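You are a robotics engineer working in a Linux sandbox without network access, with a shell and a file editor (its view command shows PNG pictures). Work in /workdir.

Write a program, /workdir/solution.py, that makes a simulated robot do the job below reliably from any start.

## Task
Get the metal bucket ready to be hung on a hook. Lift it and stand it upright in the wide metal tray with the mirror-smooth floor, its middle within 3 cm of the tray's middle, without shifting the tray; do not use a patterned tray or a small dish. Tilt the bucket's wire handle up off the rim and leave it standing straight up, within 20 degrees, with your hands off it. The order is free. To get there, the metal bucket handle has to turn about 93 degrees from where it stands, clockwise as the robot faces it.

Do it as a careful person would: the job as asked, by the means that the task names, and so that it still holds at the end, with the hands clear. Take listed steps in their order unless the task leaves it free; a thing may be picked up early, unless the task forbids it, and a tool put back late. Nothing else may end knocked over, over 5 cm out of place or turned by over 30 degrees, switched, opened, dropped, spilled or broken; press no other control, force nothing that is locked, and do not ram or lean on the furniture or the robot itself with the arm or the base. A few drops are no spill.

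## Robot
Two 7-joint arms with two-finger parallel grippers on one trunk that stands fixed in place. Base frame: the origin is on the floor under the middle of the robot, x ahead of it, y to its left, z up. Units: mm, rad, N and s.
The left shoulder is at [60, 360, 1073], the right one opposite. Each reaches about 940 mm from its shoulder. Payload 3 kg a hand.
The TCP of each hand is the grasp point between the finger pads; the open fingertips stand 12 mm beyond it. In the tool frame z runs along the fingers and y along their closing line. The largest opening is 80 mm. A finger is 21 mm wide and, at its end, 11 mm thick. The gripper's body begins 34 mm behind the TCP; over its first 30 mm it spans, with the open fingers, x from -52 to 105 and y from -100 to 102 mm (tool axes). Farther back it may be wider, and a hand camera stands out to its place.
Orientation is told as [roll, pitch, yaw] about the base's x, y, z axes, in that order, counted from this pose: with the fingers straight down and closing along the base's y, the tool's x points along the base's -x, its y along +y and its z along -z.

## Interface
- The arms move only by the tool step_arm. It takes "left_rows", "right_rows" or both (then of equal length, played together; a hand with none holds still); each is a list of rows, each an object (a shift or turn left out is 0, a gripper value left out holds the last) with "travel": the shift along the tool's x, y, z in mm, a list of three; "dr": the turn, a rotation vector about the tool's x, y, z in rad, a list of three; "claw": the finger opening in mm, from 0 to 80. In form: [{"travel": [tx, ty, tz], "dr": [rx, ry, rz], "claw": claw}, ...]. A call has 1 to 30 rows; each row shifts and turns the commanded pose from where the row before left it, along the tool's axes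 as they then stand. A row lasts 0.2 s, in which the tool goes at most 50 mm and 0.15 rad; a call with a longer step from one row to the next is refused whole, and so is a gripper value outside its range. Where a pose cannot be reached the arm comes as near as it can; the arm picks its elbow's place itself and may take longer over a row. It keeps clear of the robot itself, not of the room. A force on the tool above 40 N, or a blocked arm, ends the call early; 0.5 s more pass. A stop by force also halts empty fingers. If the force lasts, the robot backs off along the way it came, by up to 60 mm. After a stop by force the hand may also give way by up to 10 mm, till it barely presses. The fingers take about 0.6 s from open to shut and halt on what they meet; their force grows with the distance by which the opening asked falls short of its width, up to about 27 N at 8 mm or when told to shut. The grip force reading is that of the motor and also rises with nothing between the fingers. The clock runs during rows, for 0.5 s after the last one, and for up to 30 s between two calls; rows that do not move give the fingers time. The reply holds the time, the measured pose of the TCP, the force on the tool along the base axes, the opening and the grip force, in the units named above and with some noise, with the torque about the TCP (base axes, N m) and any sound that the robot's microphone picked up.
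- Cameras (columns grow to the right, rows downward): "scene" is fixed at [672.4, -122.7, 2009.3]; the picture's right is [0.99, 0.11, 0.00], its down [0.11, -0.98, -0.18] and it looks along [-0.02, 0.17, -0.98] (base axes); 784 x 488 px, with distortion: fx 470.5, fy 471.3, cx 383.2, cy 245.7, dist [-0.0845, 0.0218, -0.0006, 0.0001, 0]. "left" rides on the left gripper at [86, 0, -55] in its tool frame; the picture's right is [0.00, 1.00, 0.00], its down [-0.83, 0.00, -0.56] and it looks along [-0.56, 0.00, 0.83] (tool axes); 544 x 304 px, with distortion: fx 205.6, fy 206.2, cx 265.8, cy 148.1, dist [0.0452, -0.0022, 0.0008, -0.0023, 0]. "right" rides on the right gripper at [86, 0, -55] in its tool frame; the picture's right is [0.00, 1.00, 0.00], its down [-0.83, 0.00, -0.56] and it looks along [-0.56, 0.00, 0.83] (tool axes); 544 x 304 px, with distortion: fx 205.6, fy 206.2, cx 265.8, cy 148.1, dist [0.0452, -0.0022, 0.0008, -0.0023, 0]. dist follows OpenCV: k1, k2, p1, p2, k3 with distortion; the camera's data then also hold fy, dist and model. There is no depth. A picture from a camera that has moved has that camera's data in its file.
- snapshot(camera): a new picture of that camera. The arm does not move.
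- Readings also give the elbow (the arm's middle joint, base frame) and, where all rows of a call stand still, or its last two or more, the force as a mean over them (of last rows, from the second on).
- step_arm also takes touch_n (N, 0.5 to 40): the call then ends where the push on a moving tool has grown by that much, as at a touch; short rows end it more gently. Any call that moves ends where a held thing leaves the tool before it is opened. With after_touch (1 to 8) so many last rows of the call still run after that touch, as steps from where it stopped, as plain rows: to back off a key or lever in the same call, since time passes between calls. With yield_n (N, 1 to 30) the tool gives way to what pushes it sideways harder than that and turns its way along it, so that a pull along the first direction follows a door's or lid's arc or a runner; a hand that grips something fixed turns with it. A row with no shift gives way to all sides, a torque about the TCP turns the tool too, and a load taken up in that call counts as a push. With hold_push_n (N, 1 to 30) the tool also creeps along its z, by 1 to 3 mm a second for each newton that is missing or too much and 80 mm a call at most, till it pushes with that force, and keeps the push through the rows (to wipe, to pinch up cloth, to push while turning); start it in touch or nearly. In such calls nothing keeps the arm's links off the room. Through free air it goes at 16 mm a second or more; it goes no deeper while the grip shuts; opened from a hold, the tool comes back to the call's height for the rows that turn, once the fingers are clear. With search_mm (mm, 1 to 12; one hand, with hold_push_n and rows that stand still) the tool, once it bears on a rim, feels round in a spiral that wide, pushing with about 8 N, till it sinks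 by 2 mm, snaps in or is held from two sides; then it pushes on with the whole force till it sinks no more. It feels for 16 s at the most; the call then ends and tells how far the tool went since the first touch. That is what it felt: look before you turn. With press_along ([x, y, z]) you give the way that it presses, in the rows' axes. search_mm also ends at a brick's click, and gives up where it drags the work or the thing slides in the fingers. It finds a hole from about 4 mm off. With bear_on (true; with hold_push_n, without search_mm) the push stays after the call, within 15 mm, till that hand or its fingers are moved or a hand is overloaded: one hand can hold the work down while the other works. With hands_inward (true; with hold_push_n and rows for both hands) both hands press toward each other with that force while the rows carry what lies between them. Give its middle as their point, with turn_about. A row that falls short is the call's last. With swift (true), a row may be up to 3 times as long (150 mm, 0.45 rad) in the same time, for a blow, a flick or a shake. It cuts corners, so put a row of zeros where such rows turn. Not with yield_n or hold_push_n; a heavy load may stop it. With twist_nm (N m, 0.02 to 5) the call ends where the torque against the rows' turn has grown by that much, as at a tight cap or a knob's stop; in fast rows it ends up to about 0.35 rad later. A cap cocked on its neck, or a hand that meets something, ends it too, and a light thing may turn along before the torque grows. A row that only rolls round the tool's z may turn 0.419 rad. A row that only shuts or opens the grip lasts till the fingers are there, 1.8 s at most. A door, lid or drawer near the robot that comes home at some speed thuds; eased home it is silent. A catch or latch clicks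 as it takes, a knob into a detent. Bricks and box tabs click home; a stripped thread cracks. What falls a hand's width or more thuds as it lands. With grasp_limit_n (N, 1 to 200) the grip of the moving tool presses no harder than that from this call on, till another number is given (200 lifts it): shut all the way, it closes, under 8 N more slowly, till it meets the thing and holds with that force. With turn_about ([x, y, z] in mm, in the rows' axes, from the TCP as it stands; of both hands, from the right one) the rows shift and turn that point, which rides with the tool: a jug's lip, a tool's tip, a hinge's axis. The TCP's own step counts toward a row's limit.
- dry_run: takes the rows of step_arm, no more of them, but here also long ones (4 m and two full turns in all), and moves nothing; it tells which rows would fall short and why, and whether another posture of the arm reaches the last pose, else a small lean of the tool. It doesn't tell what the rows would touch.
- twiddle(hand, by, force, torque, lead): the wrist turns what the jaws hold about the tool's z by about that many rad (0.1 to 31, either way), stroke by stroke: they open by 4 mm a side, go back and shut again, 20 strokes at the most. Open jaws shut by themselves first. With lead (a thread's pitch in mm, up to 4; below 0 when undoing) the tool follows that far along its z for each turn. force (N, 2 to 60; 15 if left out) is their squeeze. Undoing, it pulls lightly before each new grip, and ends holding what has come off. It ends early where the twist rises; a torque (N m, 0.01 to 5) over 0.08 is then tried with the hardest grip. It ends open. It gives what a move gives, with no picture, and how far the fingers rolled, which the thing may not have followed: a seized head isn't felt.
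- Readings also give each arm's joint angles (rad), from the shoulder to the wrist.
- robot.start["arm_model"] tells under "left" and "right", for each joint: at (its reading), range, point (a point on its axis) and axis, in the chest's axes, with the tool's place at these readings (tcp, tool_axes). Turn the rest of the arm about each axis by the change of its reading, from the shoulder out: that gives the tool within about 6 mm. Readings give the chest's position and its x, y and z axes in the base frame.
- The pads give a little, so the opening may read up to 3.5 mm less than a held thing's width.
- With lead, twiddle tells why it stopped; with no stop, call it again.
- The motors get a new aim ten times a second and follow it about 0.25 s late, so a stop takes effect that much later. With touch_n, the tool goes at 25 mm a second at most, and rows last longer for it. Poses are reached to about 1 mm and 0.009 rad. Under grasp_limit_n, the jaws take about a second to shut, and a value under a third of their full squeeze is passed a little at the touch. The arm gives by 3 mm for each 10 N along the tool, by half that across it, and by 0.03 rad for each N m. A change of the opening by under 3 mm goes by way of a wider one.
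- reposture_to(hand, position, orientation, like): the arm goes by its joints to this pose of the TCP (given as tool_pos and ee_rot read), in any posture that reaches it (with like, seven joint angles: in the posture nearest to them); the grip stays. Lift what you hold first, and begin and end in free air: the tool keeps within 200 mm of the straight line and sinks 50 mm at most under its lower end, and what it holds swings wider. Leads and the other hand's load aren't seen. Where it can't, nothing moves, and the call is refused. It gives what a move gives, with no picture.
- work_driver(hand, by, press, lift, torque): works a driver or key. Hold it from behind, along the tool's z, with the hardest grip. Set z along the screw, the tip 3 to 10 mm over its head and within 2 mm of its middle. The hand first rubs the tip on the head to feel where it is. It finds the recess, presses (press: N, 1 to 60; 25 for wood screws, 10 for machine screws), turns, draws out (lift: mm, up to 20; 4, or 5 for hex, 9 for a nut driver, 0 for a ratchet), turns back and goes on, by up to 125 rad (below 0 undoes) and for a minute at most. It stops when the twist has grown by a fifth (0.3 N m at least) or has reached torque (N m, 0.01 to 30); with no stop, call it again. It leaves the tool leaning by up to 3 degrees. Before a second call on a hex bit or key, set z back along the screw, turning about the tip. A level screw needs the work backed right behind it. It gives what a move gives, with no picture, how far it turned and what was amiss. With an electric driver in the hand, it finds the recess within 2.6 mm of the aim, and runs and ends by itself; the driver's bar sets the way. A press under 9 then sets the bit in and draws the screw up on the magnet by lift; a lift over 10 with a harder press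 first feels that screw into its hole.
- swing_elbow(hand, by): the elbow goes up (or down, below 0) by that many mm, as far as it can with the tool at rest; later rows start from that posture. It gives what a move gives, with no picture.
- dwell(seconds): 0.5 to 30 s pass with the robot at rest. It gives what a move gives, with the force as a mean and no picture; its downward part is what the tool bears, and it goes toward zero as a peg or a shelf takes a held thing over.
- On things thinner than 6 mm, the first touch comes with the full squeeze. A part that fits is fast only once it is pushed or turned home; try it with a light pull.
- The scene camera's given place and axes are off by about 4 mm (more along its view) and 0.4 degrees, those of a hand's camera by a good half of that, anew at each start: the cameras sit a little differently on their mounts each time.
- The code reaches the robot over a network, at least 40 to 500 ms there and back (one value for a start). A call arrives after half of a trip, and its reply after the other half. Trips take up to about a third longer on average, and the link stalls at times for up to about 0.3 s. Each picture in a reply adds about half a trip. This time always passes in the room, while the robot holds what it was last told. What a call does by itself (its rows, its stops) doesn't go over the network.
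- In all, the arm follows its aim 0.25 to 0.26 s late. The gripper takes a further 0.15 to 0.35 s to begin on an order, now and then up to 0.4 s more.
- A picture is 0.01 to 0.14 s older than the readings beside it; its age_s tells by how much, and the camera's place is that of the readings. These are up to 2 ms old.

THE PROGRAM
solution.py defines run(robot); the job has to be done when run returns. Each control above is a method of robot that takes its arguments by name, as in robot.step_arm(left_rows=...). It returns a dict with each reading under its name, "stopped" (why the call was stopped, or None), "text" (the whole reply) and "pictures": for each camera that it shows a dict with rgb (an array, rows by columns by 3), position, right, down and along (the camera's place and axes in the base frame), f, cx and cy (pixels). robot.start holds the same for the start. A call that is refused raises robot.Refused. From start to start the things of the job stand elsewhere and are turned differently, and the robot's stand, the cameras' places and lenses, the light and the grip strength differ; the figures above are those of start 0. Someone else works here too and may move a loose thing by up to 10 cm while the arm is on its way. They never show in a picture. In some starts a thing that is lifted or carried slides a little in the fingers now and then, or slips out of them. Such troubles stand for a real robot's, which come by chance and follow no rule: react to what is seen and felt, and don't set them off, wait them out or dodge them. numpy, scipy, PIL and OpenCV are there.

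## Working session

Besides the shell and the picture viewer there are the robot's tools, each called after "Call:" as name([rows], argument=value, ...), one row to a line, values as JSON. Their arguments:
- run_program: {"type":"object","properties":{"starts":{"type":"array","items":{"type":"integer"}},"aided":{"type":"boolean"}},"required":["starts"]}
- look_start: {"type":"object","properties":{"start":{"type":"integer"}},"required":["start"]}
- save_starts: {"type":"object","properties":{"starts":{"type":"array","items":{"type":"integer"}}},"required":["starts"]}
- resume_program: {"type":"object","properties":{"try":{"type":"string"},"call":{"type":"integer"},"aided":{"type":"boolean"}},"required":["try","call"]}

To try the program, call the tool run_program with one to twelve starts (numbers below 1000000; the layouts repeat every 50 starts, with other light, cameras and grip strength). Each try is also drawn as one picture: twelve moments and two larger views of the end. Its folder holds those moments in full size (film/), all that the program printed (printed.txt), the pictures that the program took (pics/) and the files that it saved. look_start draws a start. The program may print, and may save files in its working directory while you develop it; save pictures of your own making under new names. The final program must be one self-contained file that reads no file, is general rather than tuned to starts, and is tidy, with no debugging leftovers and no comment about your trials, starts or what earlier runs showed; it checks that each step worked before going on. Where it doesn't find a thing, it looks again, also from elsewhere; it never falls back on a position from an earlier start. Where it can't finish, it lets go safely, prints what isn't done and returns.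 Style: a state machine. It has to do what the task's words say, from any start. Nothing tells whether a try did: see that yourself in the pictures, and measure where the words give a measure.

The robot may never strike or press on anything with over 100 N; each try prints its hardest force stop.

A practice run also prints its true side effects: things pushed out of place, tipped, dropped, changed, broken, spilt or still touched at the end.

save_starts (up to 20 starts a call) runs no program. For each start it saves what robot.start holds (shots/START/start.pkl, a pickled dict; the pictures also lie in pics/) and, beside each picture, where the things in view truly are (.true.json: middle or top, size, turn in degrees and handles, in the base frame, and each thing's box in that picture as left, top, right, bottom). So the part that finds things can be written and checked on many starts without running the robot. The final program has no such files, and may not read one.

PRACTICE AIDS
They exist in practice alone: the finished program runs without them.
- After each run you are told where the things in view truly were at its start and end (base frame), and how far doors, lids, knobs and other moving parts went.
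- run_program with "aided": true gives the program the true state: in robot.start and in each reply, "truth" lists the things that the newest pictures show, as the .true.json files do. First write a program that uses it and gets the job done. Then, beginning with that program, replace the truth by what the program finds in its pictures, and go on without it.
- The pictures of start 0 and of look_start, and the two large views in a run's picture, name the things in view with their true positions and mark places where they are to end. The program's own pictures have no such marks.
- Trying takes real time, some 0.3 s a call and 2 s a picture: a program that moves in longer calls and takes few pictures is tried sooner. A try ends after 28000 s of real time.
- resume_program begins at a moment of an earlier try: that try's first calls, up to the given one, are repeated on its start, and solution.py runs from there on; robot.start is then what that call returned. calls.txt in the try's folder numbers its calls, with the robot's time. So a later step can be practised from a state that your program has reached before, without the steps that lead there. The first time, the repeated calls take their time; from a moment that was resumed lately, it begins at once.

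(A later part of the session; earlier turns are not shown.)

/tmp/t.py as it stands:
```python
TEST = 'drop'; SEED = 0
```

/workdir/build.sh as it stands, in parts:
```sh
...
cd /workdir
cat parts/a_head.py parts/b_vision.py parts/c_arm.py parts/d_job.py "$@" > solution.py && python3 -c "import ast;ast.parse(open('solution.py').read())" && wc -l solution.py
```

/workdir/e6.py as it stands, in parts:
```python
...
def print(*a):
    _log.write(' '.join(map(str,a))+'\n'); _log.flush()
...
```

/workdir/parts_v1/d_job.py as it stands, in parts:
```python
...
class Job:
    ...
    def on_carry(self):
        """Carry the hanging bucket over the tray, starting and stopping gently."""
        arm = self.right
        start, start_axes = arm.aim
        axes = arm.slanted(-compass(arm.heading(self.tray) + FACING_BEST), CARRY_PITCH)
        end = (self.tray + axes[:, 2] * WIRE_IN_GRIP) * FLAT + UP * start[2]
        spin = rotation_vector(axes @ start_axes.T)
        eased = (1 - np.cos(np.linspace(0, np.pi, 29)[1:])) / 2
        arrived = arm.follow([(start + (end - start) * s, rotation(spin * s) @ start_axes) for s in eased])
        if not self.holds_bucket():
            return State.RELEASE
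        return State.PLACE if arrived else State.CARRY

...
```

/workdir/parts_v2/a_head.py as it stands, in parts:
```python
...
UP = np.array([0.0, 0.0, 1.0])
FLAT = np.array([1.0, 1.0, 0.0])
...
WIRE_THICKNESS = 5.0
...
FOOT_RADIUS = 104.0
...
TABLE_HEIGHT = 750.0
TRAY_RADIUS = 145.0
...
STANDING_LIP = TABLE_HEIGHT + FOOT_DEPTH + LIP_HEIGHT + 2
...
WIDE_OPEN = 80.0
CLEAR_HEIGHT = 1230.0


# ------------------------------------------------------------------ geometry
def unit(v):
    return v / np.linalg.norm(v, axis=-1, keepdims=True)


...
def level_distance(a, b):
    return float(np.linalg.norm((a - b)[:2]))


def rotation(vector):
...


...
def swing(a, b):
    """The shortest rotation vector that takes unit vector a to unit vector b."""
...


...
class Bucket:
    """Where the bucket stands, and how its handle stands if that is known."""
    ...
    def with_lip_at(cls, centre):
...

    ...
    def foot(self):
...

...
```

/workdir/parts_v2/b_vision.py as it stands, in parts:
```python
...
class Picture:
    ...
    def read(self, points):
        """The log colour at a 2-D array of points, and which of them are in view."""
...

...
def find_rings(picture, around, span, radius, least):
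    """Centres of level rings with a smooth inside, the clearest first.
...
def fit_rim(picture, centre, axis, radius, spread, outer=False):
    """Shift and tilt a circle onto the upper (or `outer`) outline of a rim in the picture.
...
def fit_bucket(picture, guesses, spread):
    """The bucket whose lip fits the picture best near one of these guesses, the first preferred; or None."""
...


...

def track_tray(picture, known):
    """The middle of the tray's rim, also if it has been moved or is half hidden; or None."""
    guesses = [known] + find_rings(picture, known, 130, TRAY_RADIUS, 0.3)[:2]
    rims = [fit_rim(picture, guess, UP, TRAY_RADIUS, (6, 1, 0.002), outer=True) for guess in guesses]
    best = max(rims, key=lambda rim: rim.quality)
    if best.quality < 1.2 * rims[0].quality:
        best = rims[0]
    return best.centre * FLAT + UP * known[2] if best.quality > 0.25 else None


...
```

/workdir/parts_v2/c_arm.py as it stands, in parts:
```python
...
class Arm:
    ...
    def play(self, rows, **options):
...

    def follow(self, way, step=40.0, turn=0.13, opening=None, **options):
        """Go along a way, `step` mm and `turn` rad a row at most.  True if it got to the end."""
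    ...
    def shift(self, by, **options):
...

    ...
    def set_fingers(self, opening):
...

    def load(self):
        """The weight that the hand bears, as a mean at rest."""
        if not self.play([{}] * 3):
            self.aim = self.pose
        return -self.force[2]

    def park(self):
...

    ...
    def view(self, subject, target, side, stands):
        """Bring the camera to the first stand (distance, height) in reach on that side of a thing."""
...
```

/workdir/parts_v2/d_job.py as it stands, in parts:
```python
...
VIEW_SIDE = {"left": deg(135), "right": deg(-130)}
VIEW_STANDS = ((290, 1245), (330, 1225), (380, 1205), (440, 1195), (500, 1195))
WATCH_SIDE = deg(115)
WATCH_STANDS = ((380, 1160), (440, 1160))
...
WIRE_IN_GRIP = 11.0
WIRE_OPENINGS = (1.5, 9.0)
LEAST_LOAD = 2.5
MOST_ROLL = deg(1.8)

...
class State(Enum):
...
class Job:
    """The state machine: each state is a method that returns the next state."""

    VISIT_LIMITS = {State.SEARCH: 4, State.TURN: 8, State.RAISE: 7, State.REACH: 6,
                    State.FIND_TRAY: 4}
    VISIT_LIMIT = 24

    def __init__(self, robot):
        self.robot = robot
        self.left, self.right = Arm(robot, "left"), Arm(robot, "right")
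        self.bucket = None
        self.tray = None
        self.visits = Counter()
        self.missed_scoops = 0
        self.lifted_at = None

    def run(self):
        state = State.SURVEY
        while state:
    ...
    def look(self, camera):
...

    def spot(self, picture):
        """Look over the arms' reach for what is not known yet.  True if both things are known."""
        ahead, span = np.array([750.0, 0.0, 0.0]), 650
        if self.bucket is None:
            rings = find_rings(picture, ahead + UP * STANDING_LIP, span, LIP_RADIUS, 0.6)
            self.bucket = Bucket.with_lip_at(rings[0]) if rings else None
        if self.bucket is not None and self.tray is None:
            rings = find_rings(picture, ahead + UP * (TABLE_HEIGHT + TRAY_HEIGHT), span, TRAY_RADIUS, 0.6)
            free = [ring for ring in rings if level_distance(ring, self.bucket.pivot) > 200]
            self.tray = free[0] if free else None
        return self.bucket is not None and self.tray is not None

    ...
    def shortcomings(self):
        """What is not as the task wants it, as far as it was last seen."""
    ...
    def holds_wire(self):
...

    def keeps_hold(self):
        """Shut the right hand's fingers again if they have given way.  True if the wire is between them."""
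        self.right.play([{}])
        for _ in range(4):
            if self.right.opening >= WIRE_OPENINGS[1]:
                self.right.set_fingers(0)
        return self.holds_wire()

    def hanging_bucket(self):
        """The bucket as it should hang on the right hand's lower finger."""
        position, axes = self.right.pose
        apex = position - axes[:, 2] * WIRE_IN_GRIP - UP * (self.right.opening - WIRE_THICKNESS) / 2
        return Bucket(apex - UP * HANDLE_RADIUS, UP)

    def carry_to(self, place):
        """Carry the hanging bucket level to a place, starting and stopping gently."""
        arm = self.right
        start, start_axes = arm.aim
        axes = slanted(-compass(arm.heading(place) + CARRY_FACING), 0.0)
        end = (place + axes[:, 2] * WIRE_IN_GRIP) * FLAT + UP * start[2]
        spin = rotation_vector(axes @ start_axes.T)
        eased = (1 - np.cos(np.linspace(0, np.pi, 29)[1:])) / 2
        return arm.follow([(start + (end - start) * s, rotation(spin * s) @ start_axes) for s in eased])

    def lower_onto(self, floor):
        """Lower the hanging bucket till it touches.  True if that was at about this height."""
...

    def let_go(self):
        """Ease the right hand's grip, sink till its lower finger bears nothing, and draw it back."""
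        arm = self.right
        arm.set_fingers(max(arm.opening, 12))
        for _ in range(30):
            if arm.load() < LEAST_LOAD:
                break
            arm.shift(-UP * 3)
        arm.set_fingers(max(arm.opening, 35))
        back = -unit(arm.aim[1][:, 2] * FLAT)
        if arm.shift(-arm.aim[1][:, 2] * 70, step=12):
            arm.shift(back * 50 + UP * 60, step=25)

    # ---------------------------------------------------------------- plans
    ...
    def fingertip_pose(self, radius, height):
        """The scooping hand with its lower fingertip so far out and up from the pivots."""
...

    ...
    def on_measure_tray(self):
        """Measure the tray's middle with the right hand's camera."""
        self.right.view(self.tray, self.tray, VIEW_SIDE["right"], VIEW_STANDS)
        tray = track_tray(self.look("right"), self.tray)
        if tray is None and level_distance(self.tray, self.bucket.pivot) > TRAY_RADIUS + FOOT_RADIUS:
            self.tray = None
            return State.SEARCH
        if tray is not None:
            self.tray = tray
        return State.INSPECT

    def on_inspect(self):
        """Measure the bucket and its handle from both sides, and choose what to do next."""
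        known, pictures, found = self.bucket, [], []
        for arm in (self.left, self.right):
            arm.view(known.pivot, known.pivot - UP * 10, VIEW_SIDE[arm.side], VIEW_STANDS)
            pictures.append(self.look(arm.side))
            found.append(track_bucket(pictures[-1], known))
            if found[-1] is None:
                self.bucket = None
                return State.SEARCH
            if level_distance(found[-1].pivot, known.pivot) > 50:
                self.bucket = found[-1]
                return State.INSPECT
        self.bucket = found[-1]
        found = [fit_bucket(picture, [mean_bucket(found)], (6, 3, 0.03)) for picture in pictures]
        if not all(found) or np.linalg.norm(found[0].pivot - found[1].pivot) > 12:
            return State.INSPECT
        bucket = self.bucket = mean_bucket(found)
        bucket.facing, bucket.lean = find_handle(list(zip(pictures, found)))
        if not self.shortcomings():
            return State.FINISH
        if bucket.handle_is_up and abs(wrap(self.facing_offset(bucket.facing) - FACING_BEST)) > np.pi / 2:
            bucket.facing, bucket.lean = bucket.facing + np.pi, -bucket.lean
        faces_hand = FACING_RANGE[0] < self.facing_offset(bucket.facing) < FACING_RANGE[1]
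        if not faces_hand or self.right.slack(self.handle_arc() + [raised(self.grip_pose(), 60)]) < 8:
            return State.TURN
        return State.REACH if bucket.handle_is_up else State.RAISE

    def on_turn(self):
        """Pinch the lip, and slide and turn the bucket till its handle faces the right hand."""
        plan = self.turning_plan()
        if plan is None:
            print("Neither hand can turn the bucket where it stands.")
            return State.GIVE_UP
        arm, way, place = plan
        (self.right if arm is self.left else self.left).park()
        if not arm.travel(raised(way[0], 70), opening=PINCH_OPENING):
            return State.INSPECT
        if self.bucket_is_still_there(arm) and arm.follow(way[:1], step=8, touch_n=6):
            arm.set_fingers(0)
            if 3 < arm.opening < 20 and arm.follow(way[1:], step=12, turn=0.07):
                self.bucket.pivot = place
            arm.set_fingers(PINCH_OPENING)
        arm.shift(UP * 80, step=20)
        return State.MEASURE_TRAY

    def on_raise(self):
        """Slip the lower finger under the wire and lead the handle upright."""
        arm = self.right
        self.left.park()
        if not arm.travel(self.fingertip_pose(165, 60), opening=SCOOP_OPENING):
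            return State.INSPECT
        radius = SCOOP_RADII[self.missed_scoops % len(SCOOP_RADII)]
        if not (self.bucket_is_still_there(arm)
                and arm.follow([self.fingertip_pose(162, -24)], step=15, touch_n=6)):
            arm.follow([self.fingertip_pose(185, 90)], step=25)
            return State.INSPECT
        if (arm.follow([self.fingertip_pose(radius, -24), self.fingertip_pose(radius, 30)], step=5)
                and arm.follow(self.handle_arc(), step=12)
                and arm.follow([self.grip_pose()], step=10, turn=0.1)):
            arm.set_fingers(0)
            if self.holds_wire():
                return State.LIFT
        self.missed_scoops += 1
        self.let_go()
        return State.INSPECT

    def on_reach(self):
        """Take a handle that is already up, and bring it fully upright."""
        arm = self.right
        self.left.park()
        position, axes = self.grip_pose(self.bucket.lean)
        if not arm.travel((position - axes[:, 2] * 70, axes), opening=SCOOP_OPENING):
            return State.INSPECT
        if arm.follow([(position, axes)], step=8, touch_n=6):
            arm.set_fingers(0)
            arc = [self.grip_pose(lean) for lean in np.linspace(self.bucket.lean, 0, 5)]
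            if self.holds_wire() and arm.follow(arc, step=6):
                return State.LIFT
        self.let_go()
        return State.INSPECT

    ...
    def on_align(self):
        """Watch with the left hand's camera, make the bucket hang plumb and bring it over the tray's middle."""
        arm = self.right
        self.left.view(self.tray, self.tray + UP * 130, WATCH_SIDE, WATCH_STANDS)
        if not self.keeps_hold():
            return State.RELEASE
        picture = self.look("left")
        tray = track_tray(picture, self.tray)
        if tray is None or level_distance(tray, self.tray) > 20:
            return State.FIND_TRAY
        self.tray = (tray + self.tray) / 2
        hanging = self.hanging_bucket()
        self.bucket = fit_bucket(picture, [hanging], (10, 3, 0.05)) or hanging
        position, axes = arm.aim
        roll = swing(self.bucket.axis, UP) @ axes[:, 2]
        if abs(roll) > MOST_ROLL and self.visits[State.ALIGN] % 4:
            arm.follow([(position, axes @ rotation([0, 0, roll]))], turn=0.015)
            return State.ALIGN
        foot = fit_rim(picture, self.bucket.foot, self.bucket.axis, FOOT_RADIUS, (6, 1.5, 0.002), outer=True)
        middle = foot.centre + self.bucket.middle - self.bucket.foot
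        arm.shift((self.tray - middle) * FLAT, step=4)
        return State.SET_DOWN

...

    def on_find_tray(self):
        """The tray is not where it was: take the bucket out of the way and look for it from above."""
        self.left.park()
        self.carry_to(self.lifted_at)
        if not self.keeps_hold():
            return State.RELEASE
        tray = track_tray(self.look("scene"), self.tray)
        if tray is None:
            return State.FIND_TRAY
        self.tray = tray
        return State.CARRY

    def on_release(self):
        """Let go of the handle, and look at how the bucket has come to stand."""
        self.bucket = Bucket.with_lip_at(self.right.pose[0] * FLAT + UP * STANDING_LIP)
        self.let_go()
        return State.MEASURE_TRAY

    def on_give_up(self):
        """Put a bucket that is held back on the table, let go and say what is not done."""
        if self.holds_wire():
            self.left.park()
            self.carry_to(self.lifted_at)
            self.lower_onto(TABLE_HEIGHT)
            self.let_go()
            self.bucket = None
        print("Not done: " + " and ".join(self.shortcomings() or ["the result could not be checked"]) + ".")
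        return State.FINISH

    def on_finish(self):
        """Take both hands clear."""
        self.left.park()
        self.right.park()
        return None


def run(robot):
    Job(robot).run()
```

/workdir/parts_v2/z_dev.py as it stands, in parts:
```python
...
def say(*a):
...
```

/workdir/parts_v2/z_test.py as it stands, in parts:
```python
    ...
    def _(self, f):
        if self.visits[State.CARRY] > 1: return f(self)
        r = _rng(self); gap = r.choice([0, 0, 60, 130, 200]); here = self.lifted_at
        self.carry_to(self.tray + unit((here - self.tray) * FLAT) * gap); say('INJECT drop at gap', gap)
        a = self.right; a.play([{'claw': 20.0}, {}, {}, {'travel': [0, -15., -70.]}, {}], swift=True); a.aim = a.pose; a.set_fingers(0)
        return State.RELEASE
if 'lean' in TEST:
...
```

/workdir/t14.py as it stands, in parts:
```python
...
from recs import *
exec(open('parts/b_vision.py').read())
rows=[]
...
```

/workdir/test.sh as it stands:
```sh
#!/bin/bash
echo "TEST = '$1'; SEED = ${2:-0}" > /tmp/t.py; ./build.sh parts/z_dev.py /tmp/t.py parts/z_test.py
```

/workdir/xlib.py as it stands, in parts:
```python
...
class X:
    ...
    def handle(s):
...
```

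```bash
cd /workdir && python3 - <<'E'
def sub(path, a, b):
    s=open(path).read(); assert s.count(a)==1,(path,a,s.count(a)); open(path,'w').write(s.replace(a,b))
V,A,J='parts/b_vision.py','parts/c_arm.py','parts/d_job.py'
sub(V,'''def track_tray(picture, known):
    """The middle of the tray's rim, also if it has been moved or is half hidden; or None."""
    guesses = [known] + find_rings(picture, known, 130, TRAY_RADIUS, 0.3)[:2]''','''def track_tray(picture, known, span=130):
    """The middle of the tray's rim, also if it is half hidden or has clearly been moved; or None."""
    guesses = [known] + find_rings(picture, known, span, TRAY_RADIUS, 0.3)[:2]''')
sub(V,"if best.quality < 1.2 * rims[0].quality:","if best.quality < max(1.2 * rims[0].quality, 0.33):")
sub(A,'''    def load(self):
        """The weight that the hand bears, as a mean at rest."""
        if not self.play([{}] * 3):
            self.aim = self.pose
        return -self.force[2]
''','''    def give_way(self):
        """Follow what pulls on the hand, in short steps, till it bears nothing."""
        for _ in range(40):
            if not self.play([{}] * 3):
                self.aim = self.pose
            if np.linalg.norm(self.force) < LEAST_LOAD:
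                break
            self.shift(unit(self.force) * 3)
''')
sub('parts/a_head.py','CLEAR_HEIGHT = 1230.0\n','CLEAR_HEIGHT = 1230.0\nLEAST_LOAD = 2.5\n')
sub(J,'LEAST_LOAD = 2.5\n','')
sub(J,'''        """Ease the right hand's grip, sink till its lower finger bears nothing, and draw it back."""
        arm = self.right
        arm.set_fingers(max(arm.opening, 12))
        for _ in range(30):
            if arm.load() < LEAST_LOAD:
                break
            arm.shift(-UP * 3)
        arm.set_fingers(max(arm.opening, 35))
        back = -unit(arm.aim[1][:, 2] * FLAT)
        if arm.shift(-arm.aim[1][:, 2] * 70, step=12):
            arm.shift(back * 50 + UP * 60, step=25)
''','''        """Ease the right hand's grip, unload its lower finger and draw it back.  True if it came free."""
        arm = self.right
        arm.set_fingers(max(arm.opening, 12))
        arm.give_way()
        arm.set_fingers(max(arm.opening, 35))
        position, axes = arm.aim
        out = position - axes[:, 2] * 70
        away = out - unit(axes[:, 2] * FLAT) * 50 + UP * 60
        self.at_handle = not arm.follow([(out, axes), (away, axes)], step=12, touch_n=4)
        return not self.at_handle
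''')
sub(J,'''        self.lifted_at = None

''','''        self.lifted_at = None
        self.at_handle = False

''')
sub(J,'''    def spot(self, picture):''','''    def other(self, arm):
        return self.right if arm is self.left else self.left

    def look_from_side(self, arm, subject, target):
        """A picture of a thing from this hand's side; the other arm makes room if need be."""
        if not arm.view(subject, target, VIEW_SIDE[arm.side], VIEW_STANDS):
            self.other(arm).park()
            arm.view(subject, target, VIEW_SIDE[arm.side], VIEW_STANDS)
        return self.look(arm.side)

    def watch_tray(self):
        """A picture of the tray, and of what hangs over it, from the left hand's camera."""
        self.left.view(self.tray, self.tray + UP * 130, WATCH_SIDE, WATCH_STANDS)
        return self.look("left")

    def spot(self, picture):''')
sub(J,'''        self.right.view(self.tray, self.tray, VIEW_SIDE["right"], VIEW_STANDS)
        tray = track_tray(self.look("right"), self.tray)
''','''        tray = track_tray(self.look_from_side(self.right, self.tray, self.tray), self.tray)
''')
sub(J,'''            arm.view(known.pivot, known.pivot - UP * 10, VIEW_SIDE[arm.side], VIEW_STANDS)
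            pictures.append(self.look(arm.side))
''','''            pictures.append(self.look_from_side(arm, known.pivot, known.pivot - UP * 10))
''')
sub(J,"(self.right if arm is self.left else self.left).park()","self.other(arm).park()")
open(J,'w').write(open(J).read()) if False else None
E
grep -n "let_go\|State.RELEASE" parts/d_job.py
```

```text
167:    def let_go(self):
356:        self.let_go()
371:        self.let_go()
381:            return State.RELEASE
388:            return State.RELEASE
396:            return State.RELEASE
418:            return State.RELEASE
427:            return State.RELEASE
437:        self.let_go()
446:            self.let_go()
```

```bash
cd /workdir && python3 - <<'E'
def sub(path, a, b):
    s=open(path).read(); assert s.count(a)==1,(path,a,s.count(a)); open(path,'w').write(s.replace(a,b))
J='parts/d_job.py'
sub(J,'''    def watch_tray(self):
        """A picture of the tray, and of what hangs over it, from the left hand's camera."""
        self.left.view(self.tray, self.tray + UP * 130, WATCH_SIDE, WATCH_STANDS)
        return self.look("left")

''','')
sub(J,'''        return arm.follow([(start + (end - start) * s, rotation(spin * s) @ start_axes) for s in eased])
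''','''        arrived = arm.follow([(start + (end - start) * s, rotation(spin * s) @ start_axes) for s in eased])
        self.bucket = Bucket.with_lip_at(self.hanging_bucket().lip * FLAT + UP * STANDING_LIP)
        return arrived
''')
sub(J,'''        arm = self.right
        start, start_axes = arm.aim
''','''        arm = self.right
        self.left.park()
        start, start_axes = arm.aim
''')
sub(J,'''            return State.INSPECT
        if (arm.follow([self.fingertip_pose(radius, -24)''','''            return State.INSPECT
        self.at_handle = True
        if (arm.follow([self.fingertip_pose(radius, -24)''')
sub(J,'''        self.missed_scoops += 1
        self.let_go()
        return State.INSPECT
''','''        self.missed_scoops += 1
        return State.RELEASE
''')
sub(J,'''        if arm.follow([(position, axes)], step=8, touch_n=6):''','''        self.at_handle = True
        if arm.follow([(position, axes)], step=8, touch_n=6):''')
sub(J,'''                return State.LIFT
        self.let_go()
        return State.INSPECT
''','''                return State.LIFT
        return State.RELEASE
''')
sub(J,'''        if tray is None or level_distance(tray, self.tray) > 20:
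            return State.FIND_TRAY
        self.tray = (tray + self.tray) / 2
        hanging = self.hanging_bucket()
        self.bucket = fit_bucket(picture, [hanging], (10, 3, 0.05)) or hanging
        position, axes = arm.aim
        roll = swing(self.bucket.axis, UP) @ axes[:, 2]
''','''        if tray is None:
            return State.FIND_TRAY
        if level_distance(tray, self.tray) > 20:
            self.tray = tray
            return State.CARRY
        self.tray = (tray + self.tray) / 2
        bucket = fit_bucket(picture, [self.hanging_bucket()], (10, 3, 0.05)) or self.hanging_bucket()
        position, axes = arm.aim
        roll = swing(bucket.axis, UP) @ axes[:, 2]
''')
sub(J,'''        foot = fit_rim(picture, self.bucket.foot, self.bucket.axis, FOOT_RADIUS, (6, 1.5, 0.002), outer=True)
        middle = foot.centre + self.bucket.middle - self.bucket.foot
''','''        foot = fit_rim(picture, bucket.foot, bucket.axis, FOOT_RADIUS, (6, 1.5, 0.002), outer=True)
        middle = foot.centre + bucket.middle - bucket.foot
''')
s=open(J).read(); i=s.index('    def on_find_tray'); j=s.index('def run(robot)')
s=s[:i]+'''    def on_find_tray(self):
        """The tray is not where it was: take the bucket out of the way and look for it from above."""
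        self.carry_to(self.lifted_at)
        if not self.keeps_hold():
            return State.RELEASE
        tray = track_tray(self.look("scene"), self.tray, span=220)
        if tray is not None:
            self.tray = tray
        return State.CARRY

    def on_release(self):
        """Let go of the handle, again if the hand catches on it, and then look at how things stand."""
        return State.MEASURE_TRAY if self.let_go() else State.RELEASE

    def on_give_up(self):
        """Put a bucket that is held back on the table, let go and say what is not done."""
        if self.at_handle and self.holds_wire():
            self.carry_to(self.lifted_at)
            self.lower_onto(TABLE_HEIGHT)
        if self.at_handle:
            self.let_go()
        print("Not done: " + " and ".join(self.shortcomings() or ["the result could not be checked"]) + ".")
        return State.FINISH

    def on_finish(self):
        """Take both hands clear."""
        self.left.park()
        if self.at_handle:
            print("The right hand is caught on the handle and stays there.")
        else:
            self.right.park()
        return None


'''+s[j:]
open(J,'w').write(s)
T='parts/z_test.py'
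sub(T,"a.aim = a.pose; a.set_fingers(0)\n        return State.RELEASE","a.aim = a.pose; a.set_fingers(0); say('INJECT after', float(a.opening), a.force)\n        return State.RELEASE")
E
./test.sh drop
```

```text
1069 solution.py
```

Call:
run_program(starts=[14,16,19,20,21,24], aided=true)

```text
start 14: the program ran to its end; ended at 672 s after 505 calls; force stops 0; side effects: bucket was dropped, not set down; picture: runs/026_start14/film.png
truly, at the start (base frame, mm): metal bucket middle [632.0, 244.0, 880.0], turned -52.0 degrees; plain metal tray middle [604.0, -213.0, 765.0], turned -1.0 degrees; metal bucket handle middle [559.0, 188.0, 985.0], turned to 93.0 degrees (shut 93.0, open -93.0)
truly, at the end (base frame, mm): metal bucket middle [432.0, -374.0, 130.0], turned -69.0 degrees; plain metal tray middle [606.0, -214.0, 765.0], turned -2.0 degrees; metal bucket handle middle [519.0, -341.0, 235.0], turned to -93.0 degrees (shut 93.0, open -93.0)
truly, parts that move: metal bucket handle turns from 93 (shut) to -93 (open) degrees: 93 at the start, -93 to 93 on the way, -93 at the end
SEARCH keeps failing.
Not done: the bucket does not stand in the middle of the tray and the handle does not stand upright.

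start 16: the program ran to its end; ended at 361 s after 280 calls; force stops 0; side effects: bucket tipped; blank tray was pushed out of place; bucket/bail is still touched; picture: runs/026_start16/film.png
truly, at the start (base frame, mm): metal bucket middle [809.0, 8.0, 884.0], turned 177.0 degrees; plain metal tray middle [668.0, -281.0, 765.0], turned -90.0 degrees; metal bucket handle middle [813.0, 101.0, 989.0], turned to 93.0 degrees (shut 93.0, open -93.0)
truly, at the end (base frame, mm): metal bucket middle [543.0, -445.0, 906.0], turned -37.0 degrees; plain metal tray middle [634.0, -325.0, 765.0], turned -89.0 degrees; metal bucket handle middle [454.0, -560.0, 1033.0], turned to -35.5 degrees (shut 93.0, open -93.0)
truly, parts that move: metal bucket handle turns from 93 (shut) to -93 (open) degrees: 93 at the start, -42.5 to 93 on the way, -35.5 at the end
RELEASE keeps failing.
Not done: the handle does not stand upright.
The right hand is caught on the handle and stays there.

start 19: the program ran to its end; ended at 262 s after 158 calls; force stops 0; side effects: none; picture: runs/026_start19/film.png
truly, at the start (base frame, mm): metal bucket middle [767.0, 256.0, 883.0], turned 85.0 degrees; plain metal tray middle [794.0, -245.0, 765.0], turned -98.0 degrees; metal bucket handle middle [856.0, 247.0, 990.0], turned to 93.0 degrees (shut 93.0, open -93.0)
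truly, at the end (base frame, mm): metal bucket middle [792.0, -243.0, 885.0], turned -36.0 degrees; plain metal tray middle [792.0, -244.0, 765.0], turned -97.0 degrees; metal bucket handle middle [792.0, -243.0, 1088.0], turned to 0.2 degrees (shut 93.0, open -93.0)
truly, parts that move: metal bucket handle turns from 93 (shut) to -93 (open) degrees: 93 at the start, -0.9 to 93 on the way, 0.2 at the end

start 20: the program ran to its end; ended at 285 s after 178 calls; force stops 0; side effects: none; picture: runs/026_start20/film.png
truly, at the start (base frame, mm): metal bucket middle [652.0, 304.0, 880.0], turned -180.0 degrees; plain metal tray middle [720.0, -300.0, 765.0], turned -90.0 degrees; metal bucket handle middle [652.0, 397.0, 985.0], turned to 93.0 degrees (shut 93.0, open -93.0)
truly, at the end (base frame, mm): metal bucket middle [713.0, -303.0, 885.0], turned -39.0 degrees; plain metal tray middle [714.0, -303.0, 765.0], turned -90.0 degrees; metal bucket handle middle [714.0, -303.0, 1088.0], turned to -0.4 degrees (shut 93.0, open -93.0)
truly, parts that move: metal bucket handle turns from 93 (shut) to -93 (open) degrees: 93 at the start, -1.2 to 93 on the way, -0.4 at the end; green case lid turns from 0 (shut) to 115 (open) degrees: -0 at the start, -0 to -0 on the way, -0 at the end

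start 21: the program ran to its end; ended at 362 s after 299 calls; force stops 0; side effects: bucket tipped; bucket/bail is still touched; picture: runs/026_start21/film.png
truly, at the start (base frame, mm): metal bucket middle [647.0, 215.0, 880.0], turned 38.0 degrees; plain metal tray middle [670.0, -200.0, 765.0], turned -90.0 degrees; metal bucket handle middle [704.0, 142.0, 985.0], turned to 93.0 degrees (shut 93.0, open -93.0)
truly, at the end (base frame, mm): metal bucket middle [590.0, -345.0, 905.0], turned -29.0 degrees; plain metal tray middle [658.0, -222.0, 765.0], turned -92.0 degrees; metal bucket handle middle [522.0, -471.0, 1036.0], turned to -34.4 degrees (shut 93.0, open -93.0)
truly, parts that move: metal bucket handle turns from 93 (shut) to -93 (open) degrees: 93 at the start, -37.8 to 93 on the way, -34.4 at the end
RELEASE keeps failing.
Not done: the handle does not stand upright.
The right hand is caught on the handle and stays there.

start 24: the program ran to its end; ended at 318 s after 270 calls; force stops 0; side effects: bucket tipped; bucket/bail is still touched; picture: runs/026_start24/film.png
truly, at the start (base frame, mm): metal bucket middle [626.0, 276.0, 880.0], turned -49.0 degrees; plain metal tray middle [656.0, -178.0, 765.0], turned -85.0 degrees; metal bucket handle middle [556.0, 215.0, 985.0], turned to 93.0 degrees (shut 93.0, open -93.0)
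truly, at the end (base frame, mm): metal bucket middle [575.0, -325.0, 904.0], turned -29.0 degrees; plain metal tray middle [643.0, -202.0, 765.0], turned -84.0 degrees; metal bucket handle middle [506.0, -450.0, 1035.0], turned to -34.8 degrees (shut 93.0, open -93.0)
truly, parts that move: metal bucket handle turns from 93 (shut) to -93 (open) degrees: 93 at the start, -41.6 to 93 on the way, -34.8 at the end
RELEASE keeps failing.
Not done: the handle does not stand upright.
The right hand is caught on the handle and stays there.
```

```bash
cd /workdir && for s in 21 14; do grep -v "fit r" runs/026_start$s/log.txt | cut -c1-200 | sed -n '/INJECT/,$p' | head -24; done; ls runs/026_start21/film
```

```text
INJECT drop at gap 0
INJECT after 5.1 [-0.   1.1 -3.8]
   stop@80 stopped in row 3 (right hand): the force on the tool changed by as much as was asked; the commanded 
111s #80 release -> RELEASE pivot [ 670.3 -201.8  992. ] tilt 0.0 tray [ 669.5 -201.9]
        true [664.0, -216.0, 995.0] tilt 0 facing -118.1 now 35.4 [668.0, -206.0, 765.0]
   stop@84 stopped in row 12 (right hand): the force on the tool changed by as much as was asked; the commanded
120s #84 release -> RELEASE pivot [ 670.3 -201.8  992. ] tilt 0.0 tray [ 669.5 -201.9]
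        true [600.0, -331.0, 1014.0] tilt 29 facing -119.4 now -6.6 [666.0, -209.0, 765.0]
   stop@167 stopped in row 13 (right hand): the force on the tool changed by as much as was asked; the commanded
210s #167 release -> RELEASE pivot [ 670.3 -201.8  992. ] tilt 0.0 tray [ 669.5 -201.9]
        true [568.0, -384.0, 1003.0] tilt 42 facing -119.9 now -28.5 [664.0, -213.0, 765.0]
   stop@171 stopped in row 2 (right hand): the force on the tool changed by as much as was asked; the commanded 
215s #171 release -> RELEASE pivot [ 670.3 -201.8  992. ] tilt 0.0 tray [ 669.5 -201.9]
        true [569.0, -382.0, 1003.0] tilt 41 facing -119.4 now -25.1 [664.0, -213.0, 765.0]
   stop@177 stopped in row 1 (right hand): the force on the tool changed by as much as was asked; the commanded 
222s #177 release -> RELEASE pivot [ 670.3 -201.8  992. ] tilt 0.0 tray [ 669.5 -201.9]
        true [571.0, -384.0, 1002.0] tilt 42 facing -118.6 now -24.4 [664.0, -213.0, 765.0]
   stop@183 stopped in row 2 (right hand): the force on the tool changed by as much as was asked; the commanded 
229s #183 release -> RELEASE pivot [ 670.3 -201.8  992. ] tilt 0.0 tray [ 669.5 -201.9]
        true [570.0, -385.0, 1002.0] tilt 42 facing -118.6 now -21.4 [664.0, -213.0, 765.0]
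   stop@189 stopped in row 2 (right hand): the force on the tool changed by as much as was asked; the commanded 
236s #189 release -> RELEASE pivot [ 670.3 -201.8  992. ] tilt 0.0 tray [ 669.5 -201.9]
        true [570.0, -388.0, 1001.0] tilt 43 facing -118.6 now -20.4 [664.0, -213.0, 765.0]
   stop@195 stopped in row 2 (right hand): the force on the tool changed by as much as was asked; the commanded 
INJECT drop at gap 0
INJECT after 5.1 [ 0.1  0.2 -4.8]
   stop@74 stopped in row 9 (right hand): the force on the tool changed by as much as was asked; the commanded 
122s #74 release -> RELEASE pivot [ 604.1 -212.2  992. ] tilt 0.0 tray [ 603.5 -211.8]
        true [573.0, -294.0, 1020.0] tilt 0 facing -126.9 now 30.9 [601.0, -221.0, 765.0]
   stop@80 stopped in row 9 (right hand): the force on the tool changed by as much as was asked; the commanded 
133s #80 release -> RELEASE pivot [ 604.1 -212.2  992. ] tilt 0.0 tray [ 603.5 -211.8]
        true [480.0, -428.0, 1008.0] tilt 9 facing -126.1 now 6.1 [601.0, -221.0, 765.0]
   stop@100 stopped in row 5 (right hand): the force on the tool changed by as much as was asked; the commanded 
160s #100 release -> RELEASE pivot [ 604.1 -212.2  992. ] tilt 0.0 tray [ 603.5 -211.8]
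        true [451.0, -434.0, 988.0] tilt 7 facing -124.3 now 4.4 [606.0, -214.0, 765.0]
   stop@106 stopped in row 2 (right hand): the force on the tool changed by as much as was asked; the commanded 
168s #106 release -> RELEASE pivot [ 604.1 -212.2  992. ] tilt 0.0 tray [ 603.5 -211.8]
        true [447.0, -437.0, 987.0] tilt 8 facing -123.5 now 6.7 [606.0, -214.0, 765.0]
   stop@112 stopped in row 2 (right hand): the force on the tool changed by as much as was asked; the commanded 
176s #112 release -> RELEASE pivot [ 604.1 -212.2  992. ] tilt 0.0 tray [ 603.5 -211.8]
        true [442.0, -443.0, 986.0] tilt 9 facing -122.2 now 8.2 [606.0, -214.0, 765.0]
   stop@118 stopped in row 2 (right hand): the force on the tool changed by as much as was asked; the commanded 
184s #118 release -> RELEASE pivot [ 604.1 -212.2  992. ] tilt 0.0 tray [ 603.5 -211.8]
        true [434.0, -448.0, 985.0] tilt 10 facing -122.2 now 7.4 [606.0, -214.0, 765.0]
   stop@124 stopped in row 2 (right hand): the force on the tool changed by as much as was asked; the commanded 
192s #124 release -> RELEASE pivot [ 604.1 -212.2  992. ] tilt 0.0 tray [ 603.5 -211.8]
        true [426.0, -454.0, 983.0] tilt 12 facing -121.8 now 6.8 [606.0, -214.0, 765.0]
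   stop@130 stopped in row 2 (right hand): the force on the tool changed by as much as was asked; the commanded 
00_0s.png
01_21s.png
02_46s.png
03_66s.png
04_83s.png
05_107s.png
06_134s.png
07_166s.png
08_210s.png
09_247s.png
10_306s.png
11_362s.png
```

View /workdir/runs/026_start21/film.png

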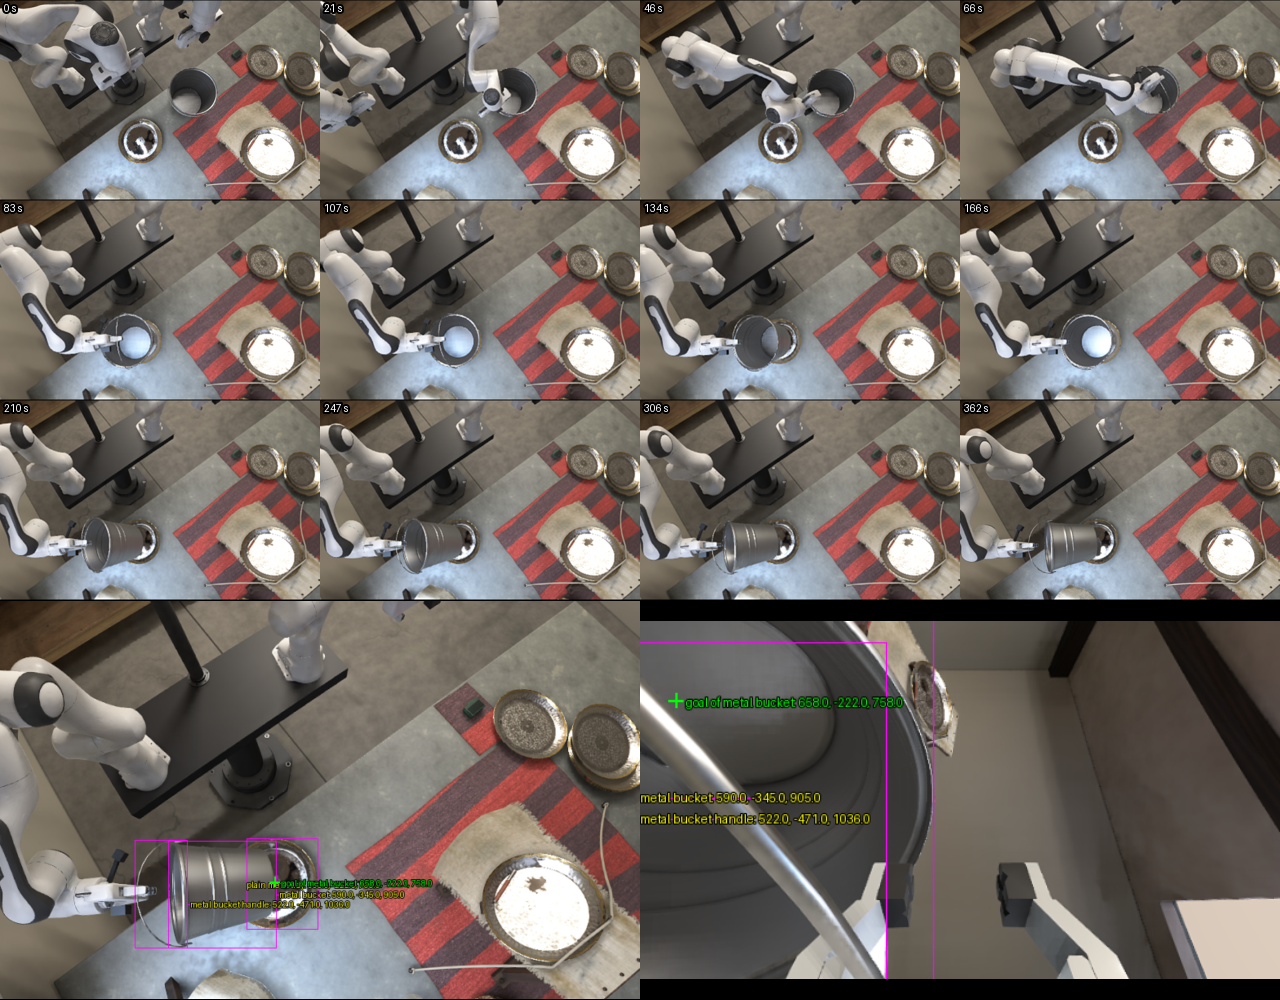

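```bash
cd /workdir && python3 - <<'E'
def sub(path, a, b):
    s=open(path).read(); assert s.count(a)==1,(path,a,s.count(a)); open(path,'w').write(s.replace(a,b))
J='parts/d_job.py'
sub(J,'''        """Ease the right hand's grip, unload its lower finger and draw it back.  True if it came free."""''',
'''        """Ease the right hand's grip, unload its lower finger and draw it back.

        True if it came free; if it catches on the wire, it goes back in.
        """''')
sub(J,'''step=12, touch_n=4)
        return not self.at_handle
''','''step=12, touch_n=2)
        if self.at_handle:
            arm.follow([(position, axes)], step=6)
        return not self.at_handle
''')
sub(J,'''        """Let go of the handle, again if the hand catches on it, and then look at how things stand."""
        return State.MEASURE_TRAY if self.let_go() else State.RELEASE
''','''        """Let go of the handle.  If it leans on the finger and catches, lift the bucket to set it down anew."""
        if self.let_go():
            return State.MEASURE_TRAY
        self.right.set_fingers(0)
        return State.LIFT
''')
sub(J,'''State.FIND_TRAY: 4}''','''State.FIND_TRAY: 4, State.RELEASE: 10}''')
E
./test.sh drop
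```

```text
1077 solution.py
```

Call:
run_program(starts=[14,16,21,24], aided=true)

```text
start 14: the program ran to its end; ended at 490 s after 355 calls; force stops 0; side effects: none; picture: runs/027_start14/film.png
truly, at the start (base frame, mm): metal bucket middle [632.0, 244.0, 880.0], turned -52.0 degrees; plain metal tray middle [604.0, -213.0, 765.0], turned -1.0 degrees; metal bucket handle middle [559.0, 188.0, 985.0], turned to 93.0 degrees (shut 93.0, open -93.0)
truly, at the end (base frame, mm): metal bucket middle [581.0, -249.0, 899.0], turned -30.0 degrees; plain metal tray middle [601.0, -221.0, 765.0], turned -1.0 degrees; metal bucket handle middle [582.0, -254.0, 1098.0], turned to 20.7 degrees (shut 93.0, open -93.0)
truly, parts that move: metal bucket handle turns from 93 (shut) to -93 (open) degrees: 93 at the start, -1.1 to 93 on the way, 20.7 at the end
RELEASE keeps failing.
Not done: the handle does not stand upright.
The right hand is caught on the handle and stays there.

start 16: the program ran to its end; ended at 238 s after 147 calls; force stops 0; side effects: none; picture: runs/027_start16/film.png
truly, at the start (base frame, mm): metal bucket middle [809.0, 8.0, 884.0], turned 177.0 degrees; plain metal tray middle [668.0, -281.0, 765.0], turned -90.0 degrees; metal bucket handle middle [813.0, 101.0, 989.0], turned to 93.0 degrees (shut 93.0, open -93.0)
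truly, at the end (base frame, mm): metal bucket middle [667.0, -283.0, 885.0], turned -33.0 degrees; plain metal tray middle [666.0, -286.0, 765.0], turned -90.0 degrees; metal bucket handle middle [666.0, -284.0, 1088.0], turned to 0.3 degrees (shut 93.0, open -93.0)
truly, parts that move: metal bucket handle turns from 93 (shut) to -93 (open) degrees: 93 at the start, -1.1 to 93 on the way, 0.3 at the end

start 21: the program ran to its end; ended at 438 s after 364 calls; force stops 0; side effects: none; picture: runs/027_start21/film.png
truly, at the start (base frame, mm): metal bucket middle [647.0, 215.0, 880.0], turned 38.0 degrees; plain metal tray middle [670.0, -200.0, 765.0], turned -90.0 degrees; metal bucket handle middle [704.0, 142.0, 985.0], turned to 93.0 degrees (shut 93.0, open -93.0)
truly, at the end (base frame, mm): metal bucket middle [646.0, -234.0, 899.0], turned -28.0 degrees; plain metal tray middle [667.0, -206.0, 765.0], turned -90.0 degrees; metal bucket handle middle [648.0, -239.0, 1098.0], turned to 20.7 degrees (shut 93.0, open -93.0)
truly, parts that move: metal bucket handle turns from 93 (shut) to -93 (open) degrees: 93 at the start, -1.6 to 93 on the way, 20.7 at the end
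RELEASE keeps failing.
Not done: the handle does not stand upright.

start 24: the program ran to its end; ended at 414 s after 350 calls; force stops 0; side effects: none; picture: runs/027_start24/film.png
truly, at the start (base frame, mm): metal bucket middle [626.0, 276.0, 880.0], turned -49.0 degrees; plain metal tray middle [656.0, -178.0, 765.0], turned -85.0 degrees; metal bucket handle middle [556.0, 215.0, 985.0], turned to 93.0 degrees (shut 93.0, open -93.0)
truly, at the end (base frame, mm): metal bucket middle [659.0, -235.0, 902.0], turned -37.0 degrees; plain metal tray middle [650.0, -185.0, 765.0], turned -86.0 degrees; metal bucket handle middle [634.0, -222.0, 1100.0], turned to 19.4 degrees (shut 93.0, open -93.0)
truly, parts that move: metal bucket handle turns from 93 (shut) to -93 (open) degrees: 93 at the start, -1.9 to 93 on the way, 19.4 at the end
RELEASE keeps failing.
Not done: the handle does not stand upright.
```

```bash
cd /workdir && for s in 21; do grep -v "fit r" runs/027_start$s/log.txt | cut -c1-220 | sed -n '/INJECT/,$p' | head -34; done
```

```text
INJECT drop at gap 0
INJECT after 5.2 [ 0.4  0.6 -3.5]
   stop@78 stopped in row 2 (right hand): the force on the tool changed by as much as was asked; the commanded 
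111s #80 release -> LIFT pivot [ 669.6 -201.4  992. ] tilt 0.0 tray [ 669.7 -202. ]
        true [659.0, -220.0, 998.0] tilt 2 facing -119.9 now 22.2 [668.0, -204.0, 765.0]
114s #82 lift -> RELEASE pivot [ 669.6 -201.4  992. ] tilt 0.0 tray [ 669.7 -202. ] w 0.1 F [  0.2   0.1 -10.1] tcp [ 644.3 -244.5 1182.6] q [-0.1 -0.1  0.   2.3  1.9  1.2 -0.7]
        true [629.0, -270.0, 1036.0] tilt 2 facing -120.2 now -1.5 [668.0, -204.0, 765.0]
   stop@107 stopped in row 2 (right hand): the force on the tool changed by as much as was asked; the commanded 
143s #109 release -> LIFT pivot [ 669.6 -201.4  992. ] tilt 0.0 tray [ 669.7 -202. ]
        true [649.0, -236.0, 1012.0] tilt 10 facing -119.9 now 25.2 [668.0, -205.0, 765.0]
146s #111 lift -> RELEASE pivot [ 669.6 -201.4  992. ] tilt 0.0 tray [ 669.7 -202. ] w 0.0 F [-0.1 -0.2 -9.8] tcp [ 645.1 -243.4 1181.8] q [-0.1 -0.1  0.   2.3  1.9  1.2 -0.7]
        true [630.0, -270.0, 1035.0] tilt 0 facing -119.9 now 0.3 [668.0, -205.0, 765.0]
   stop@136 stopped in row 2 (right hand): the force on the tool changed by as much as was asked; the commanded 
175s #138 release -> LIFT pivot [ 669.6 -201.4  992. ] tilt 0.0 tray [ 669.7 -202. ]
        true [647.0, -240.0, 1013.0] tilt 8 facing -120.2 now 20.6 [668.0, -205.0, 765.0]
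177s #140 lift -> RELEASE pivot [ 669.6 -201.4  992. ] tilt 0.0 tray [ 669.7 -202. ] w 0.0 F [  0.2  -0.1 -10. ] tcp [ 646.4 -238.2 1182.1] q [-0.1 -0.1  0.   2.3  1.9  1.2 -0.7]
        true [631.0, -266.0, 1036.0] tilt 1 facing -120.2 now -0.5 [668.0, -205.0, 765.0]
   stop@165 stopped in row 2 (right hand): the force on the tool changed by as much as was asked; the commanded 
206s #167 release -> LIFT pivot [ 669.6 -201.4  992. ] tilt 0.0 tray [ 669.7 -202. ]
        true [647.0, -233.0, 1012.0] tilt 9 facing -118.6 now 22.6 [668.0, -205.0, 765.0]
209s #169 lift -> RELEASE pivot [ 669.6 -201.4  992. ] tilt 0.0 tray [ 669.7 -202. ] w 0.0 F [ -0.3   0.3 -10.1] tcp [ 647.  -236.3 1182.4] q [-0.1 -0.1  0.   2.3  1.9  1.2 -0.7]
        true [631.0, -264.0, 1036.0] tilt 1 facing -118.6 now -0.4 [668.0, -205.0, 765.0]
   stop@192 stopped in row 3 (right hand): the force on the tool changed by as much as was asked; the commanded 
238s #194 release -> LIFT pivot [ 669.6 -201.4  992. ] tilt 0.0 tray [ 669.7 -202. ]
        true [644.0, -239.0, 1014.0] tilt 7 facing -118.1 now 16.5 [668.0, -205.0, 765.0]
240s #196 lift -> RELEASE pivot [ 669.6 -201.4  992. ] tilt 0.0 tray [ 669.7 -202. ] w 0.0 F [  0.    0.2 -10. ] tcp [ 649.7 -233.6 1182.7] q [-0.1 -0.   0.   2.2  1.9  1.2 -0.7]
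        true [634.0, -261.0, 1036.0] tilt 1 facing -118.6 now -0.5 [668.0, -205.0, 765.0]
   stop@221 stopped in row 3 (right hand): the force on the tool changed by as much as was asked; the commanded 
270s #223 release -> LIFT pivot [ 669.6 -201.4  992. ] tilt 0.0 tray [ 669.7 -202. ]
        true [649.0, -235.0, 1012.0] tilt 8 facing -119.4 now 18.4 [668.0, -205.0, 765.0]
273s #225 lift -> RELEASE pivot [ 669.6 -201.4  992. ] tilt 0.0 tray [ 669.7 -202. ] w 0.2 F [-0.1 -0.  -9.7] tcp [ 653.2 -233.  1182.2] q [-0.1 -0.   0.   2.2  1.9  1.2 -0.7]
        true [637.0, -260.0, 1036.0] tilt 0 facing -119.4 now -0.5 [668.0, -205.0, 765.0]
   stop@248 stopped in row 4 (right hand): the force on the tool changed by as much as was asked; the commanded 
302s #250 release -> LIFT pivot [ 669.6 -201.4  992. ] tilt 0.0 tray [ 669.7 -202. ]
```

```bash
cd /workdir && python3 - <<'E'
def sub(path, a, b):
    s=open(path).read(); assert s.count(a)==1,(path,a,s.count(a)); open(path,'w').write(s.replace(a,b))
J='parts/d_job.py'
sub(J,'''        """Shut the right hand's fingers again if they have given way.  True if the wire is between them."""
        self.right.play([{}])
        for _ in range(4):
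            if self.right.opening >= WIRE_OPENINGS[1]:
                self.right.set_fingers(0)
        return self.holds_wire()
''','''        """Shut the right hand's fingers again if they have given way.

        True if the wire is between the pads, or hangs behind them with the bucket's weight.
        """
        arm = self.right
        arm.play([{}] * 3)
        for _ in range(4):
            if arm.opening >= WIRE_OPENINGS[1]:
                arm.set_fingers(0)
        return self.holds_wire() or -arm.force[2] > HANGING_LOAD
''')
sub(J,'''        apex = position - axes[:, 2] * WIRE_IN_GRIP - UP * (self.right.opening - WIRE_THICKNESS) / 2
''','''        depth = WIRE_IN_GRIP if self.right.opening > WIRE_OPENINGS[0] else WIRE_BEHIND_PADS
        apex = position - axes[:, 2] * depth - UP * abs(self.right.opening - WIRE_THICKNESS) / 2
''')
sub(J,'WIRE_OPENINGS = (1.5, 9.0)\n','WIRE_BEHIND_PADS = 28.0\nWIRE_OPENINGS = (1.5, 9.0)\nHANGING_LOAD = 6.0\n')
sub(J,'if self.at_handle and self.holds_wire():','if self.at_handle and self.lifted_at is not None and self.keeps_hold():')
E
./test.sh drop
```

```text
1084 solution.py
```

Call:
run_program(starts=[14,21,24,20], aided=true)

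```text
start 14: the program ran to its end; ended at 186 s after 113 calls; force stops 0; side effects: none; picture: runs/028_start14/film.png
truly, at the start (base frame, mm): metal bucket middle [632.0, 244.0, 880.0], turned -52.0 degrees; plain metal tray middle [604.0, -213.0, 765.0], turned -1.0 degrees; metal bucket handle middle [559.0, 188.0, 985.0], turned to 93.0 degrees (shut 93.0, open -93.0)
truly, at the end (base frame, mm): metal bucket middle [602.0, -217.0, 885.0], turned -35.0 degrees; plain metal tray middle [601.0, -219.0, 765.0], turned -1.0 degrees; metal bucket handle middle [602.0, -216.0, 1088.0], turned to -0.4 degrees (shut 93.0, open -93.0)
truly, parts that move: metal bucket handle turns from 93 (shut) to -93 (open) degrees: 93 at the start, -1 to 93 on the way, -0.4 at the end

start 21: the program ran to its end; ended at 174 s after 118 calls; force stops 0; side effects: none; picture: runs/028_start21/film.png
truly, at the start (base frame, mm): metal bucket middle [647.0, 215.0, 880.0], turned 38.0 degrees; plain metal tray middle [670.0, -200.0, 765.0], turned -90.0 degrees; metal bucket handle middle [704.0, 142.0, 985.0], turned to 93.0 degrees (shut 93.0, open -93.0)
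truly, at the end (base frame, mm): metal bucket middle [664.0, -199.0, 885.0], turned -28.0 degrees; plain metal tray middle [668.0, -204.0, 765.0], turned -90.0 degrees; metal bucket handle middle [665.0, -197.0, 1088.0], turned to -0.7 degrees (shut 93.0, open -93.0)
truly, parts that move: metal bucket handle turns from 93 (shut) to -93 (open) degrees: 93 at the start, -0.8 to 93 on the way, -0.7 at the end

start 24: the program ran to its end; ended at 172 s after 126 calls; force stops 0; side effects: none; picture: runs/028_start24/film.png
truly, at the start (base frame, mm): metal bucket middle [626.0, 276.0, 880.0], turned -49.0 degrees; plain metal tray middle [656.0, -178.0, 765.0], turned -85.0 degrees; metal bucket handle middle [556.0, 215.0, 985.0], turned to 93.0 degrees (shut 93.0, open -93.0)
truly, at the end (base frame, mm): metal bucket middle [654.0, -182.0, 885.0], turned -32.0 degrees; plain metal tray middle [653.0, -182.0, 765.0], turned -85.0 degrees; metal bucket handle middle [653.0, -182.0, 1088.0], turned to 0.1 degrees (shut 93.0, open -93.0)
truly, parts that move: metal bucket handle turns from 93 (shut) to -93 (open) degrees: 93 at the start, -0.5 to 93 on the way, 0.1 at the end

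start 20: the program ran to its end; ended at 184 s after 113 calls; force stops 0; side effects: none; picture: runs/028_start20/film.png
truly, at the start (base frame, mm): metal bucket middle [652.0, 304.0, 880.0], turned -180.0 degrees; plain metal tray middle [720.0, -300.0, 765.0], turned -90.0 degrees; metal bucket handle middle [652.0, 397.0, 985.0], turned to 93.0 degrees (shut 93.0, open -93.0)
truly, at the end (base frame, mm): metal bucket middle [714.0, -302.0, 885.0], turned -35.0 degrees; plain metal tray middle [715.0, -306.0, 765.0], turned -90.0 degrees; metal bucket handle middle [714.0, -302.0, 1088.0], turned to 0.0 degrees (shut 93.0, open -93.0)
truly, parts that move: metal bucket handle turns from 93 (shut) to -93 (open) degrees: 93 at the start, -0.4 to 93 on the way, 0 at the end; green case lid turns from 0 (shut) to 115 (open) degrees: -0 at the start, -0 to -0 on the way, -0 at the end
```

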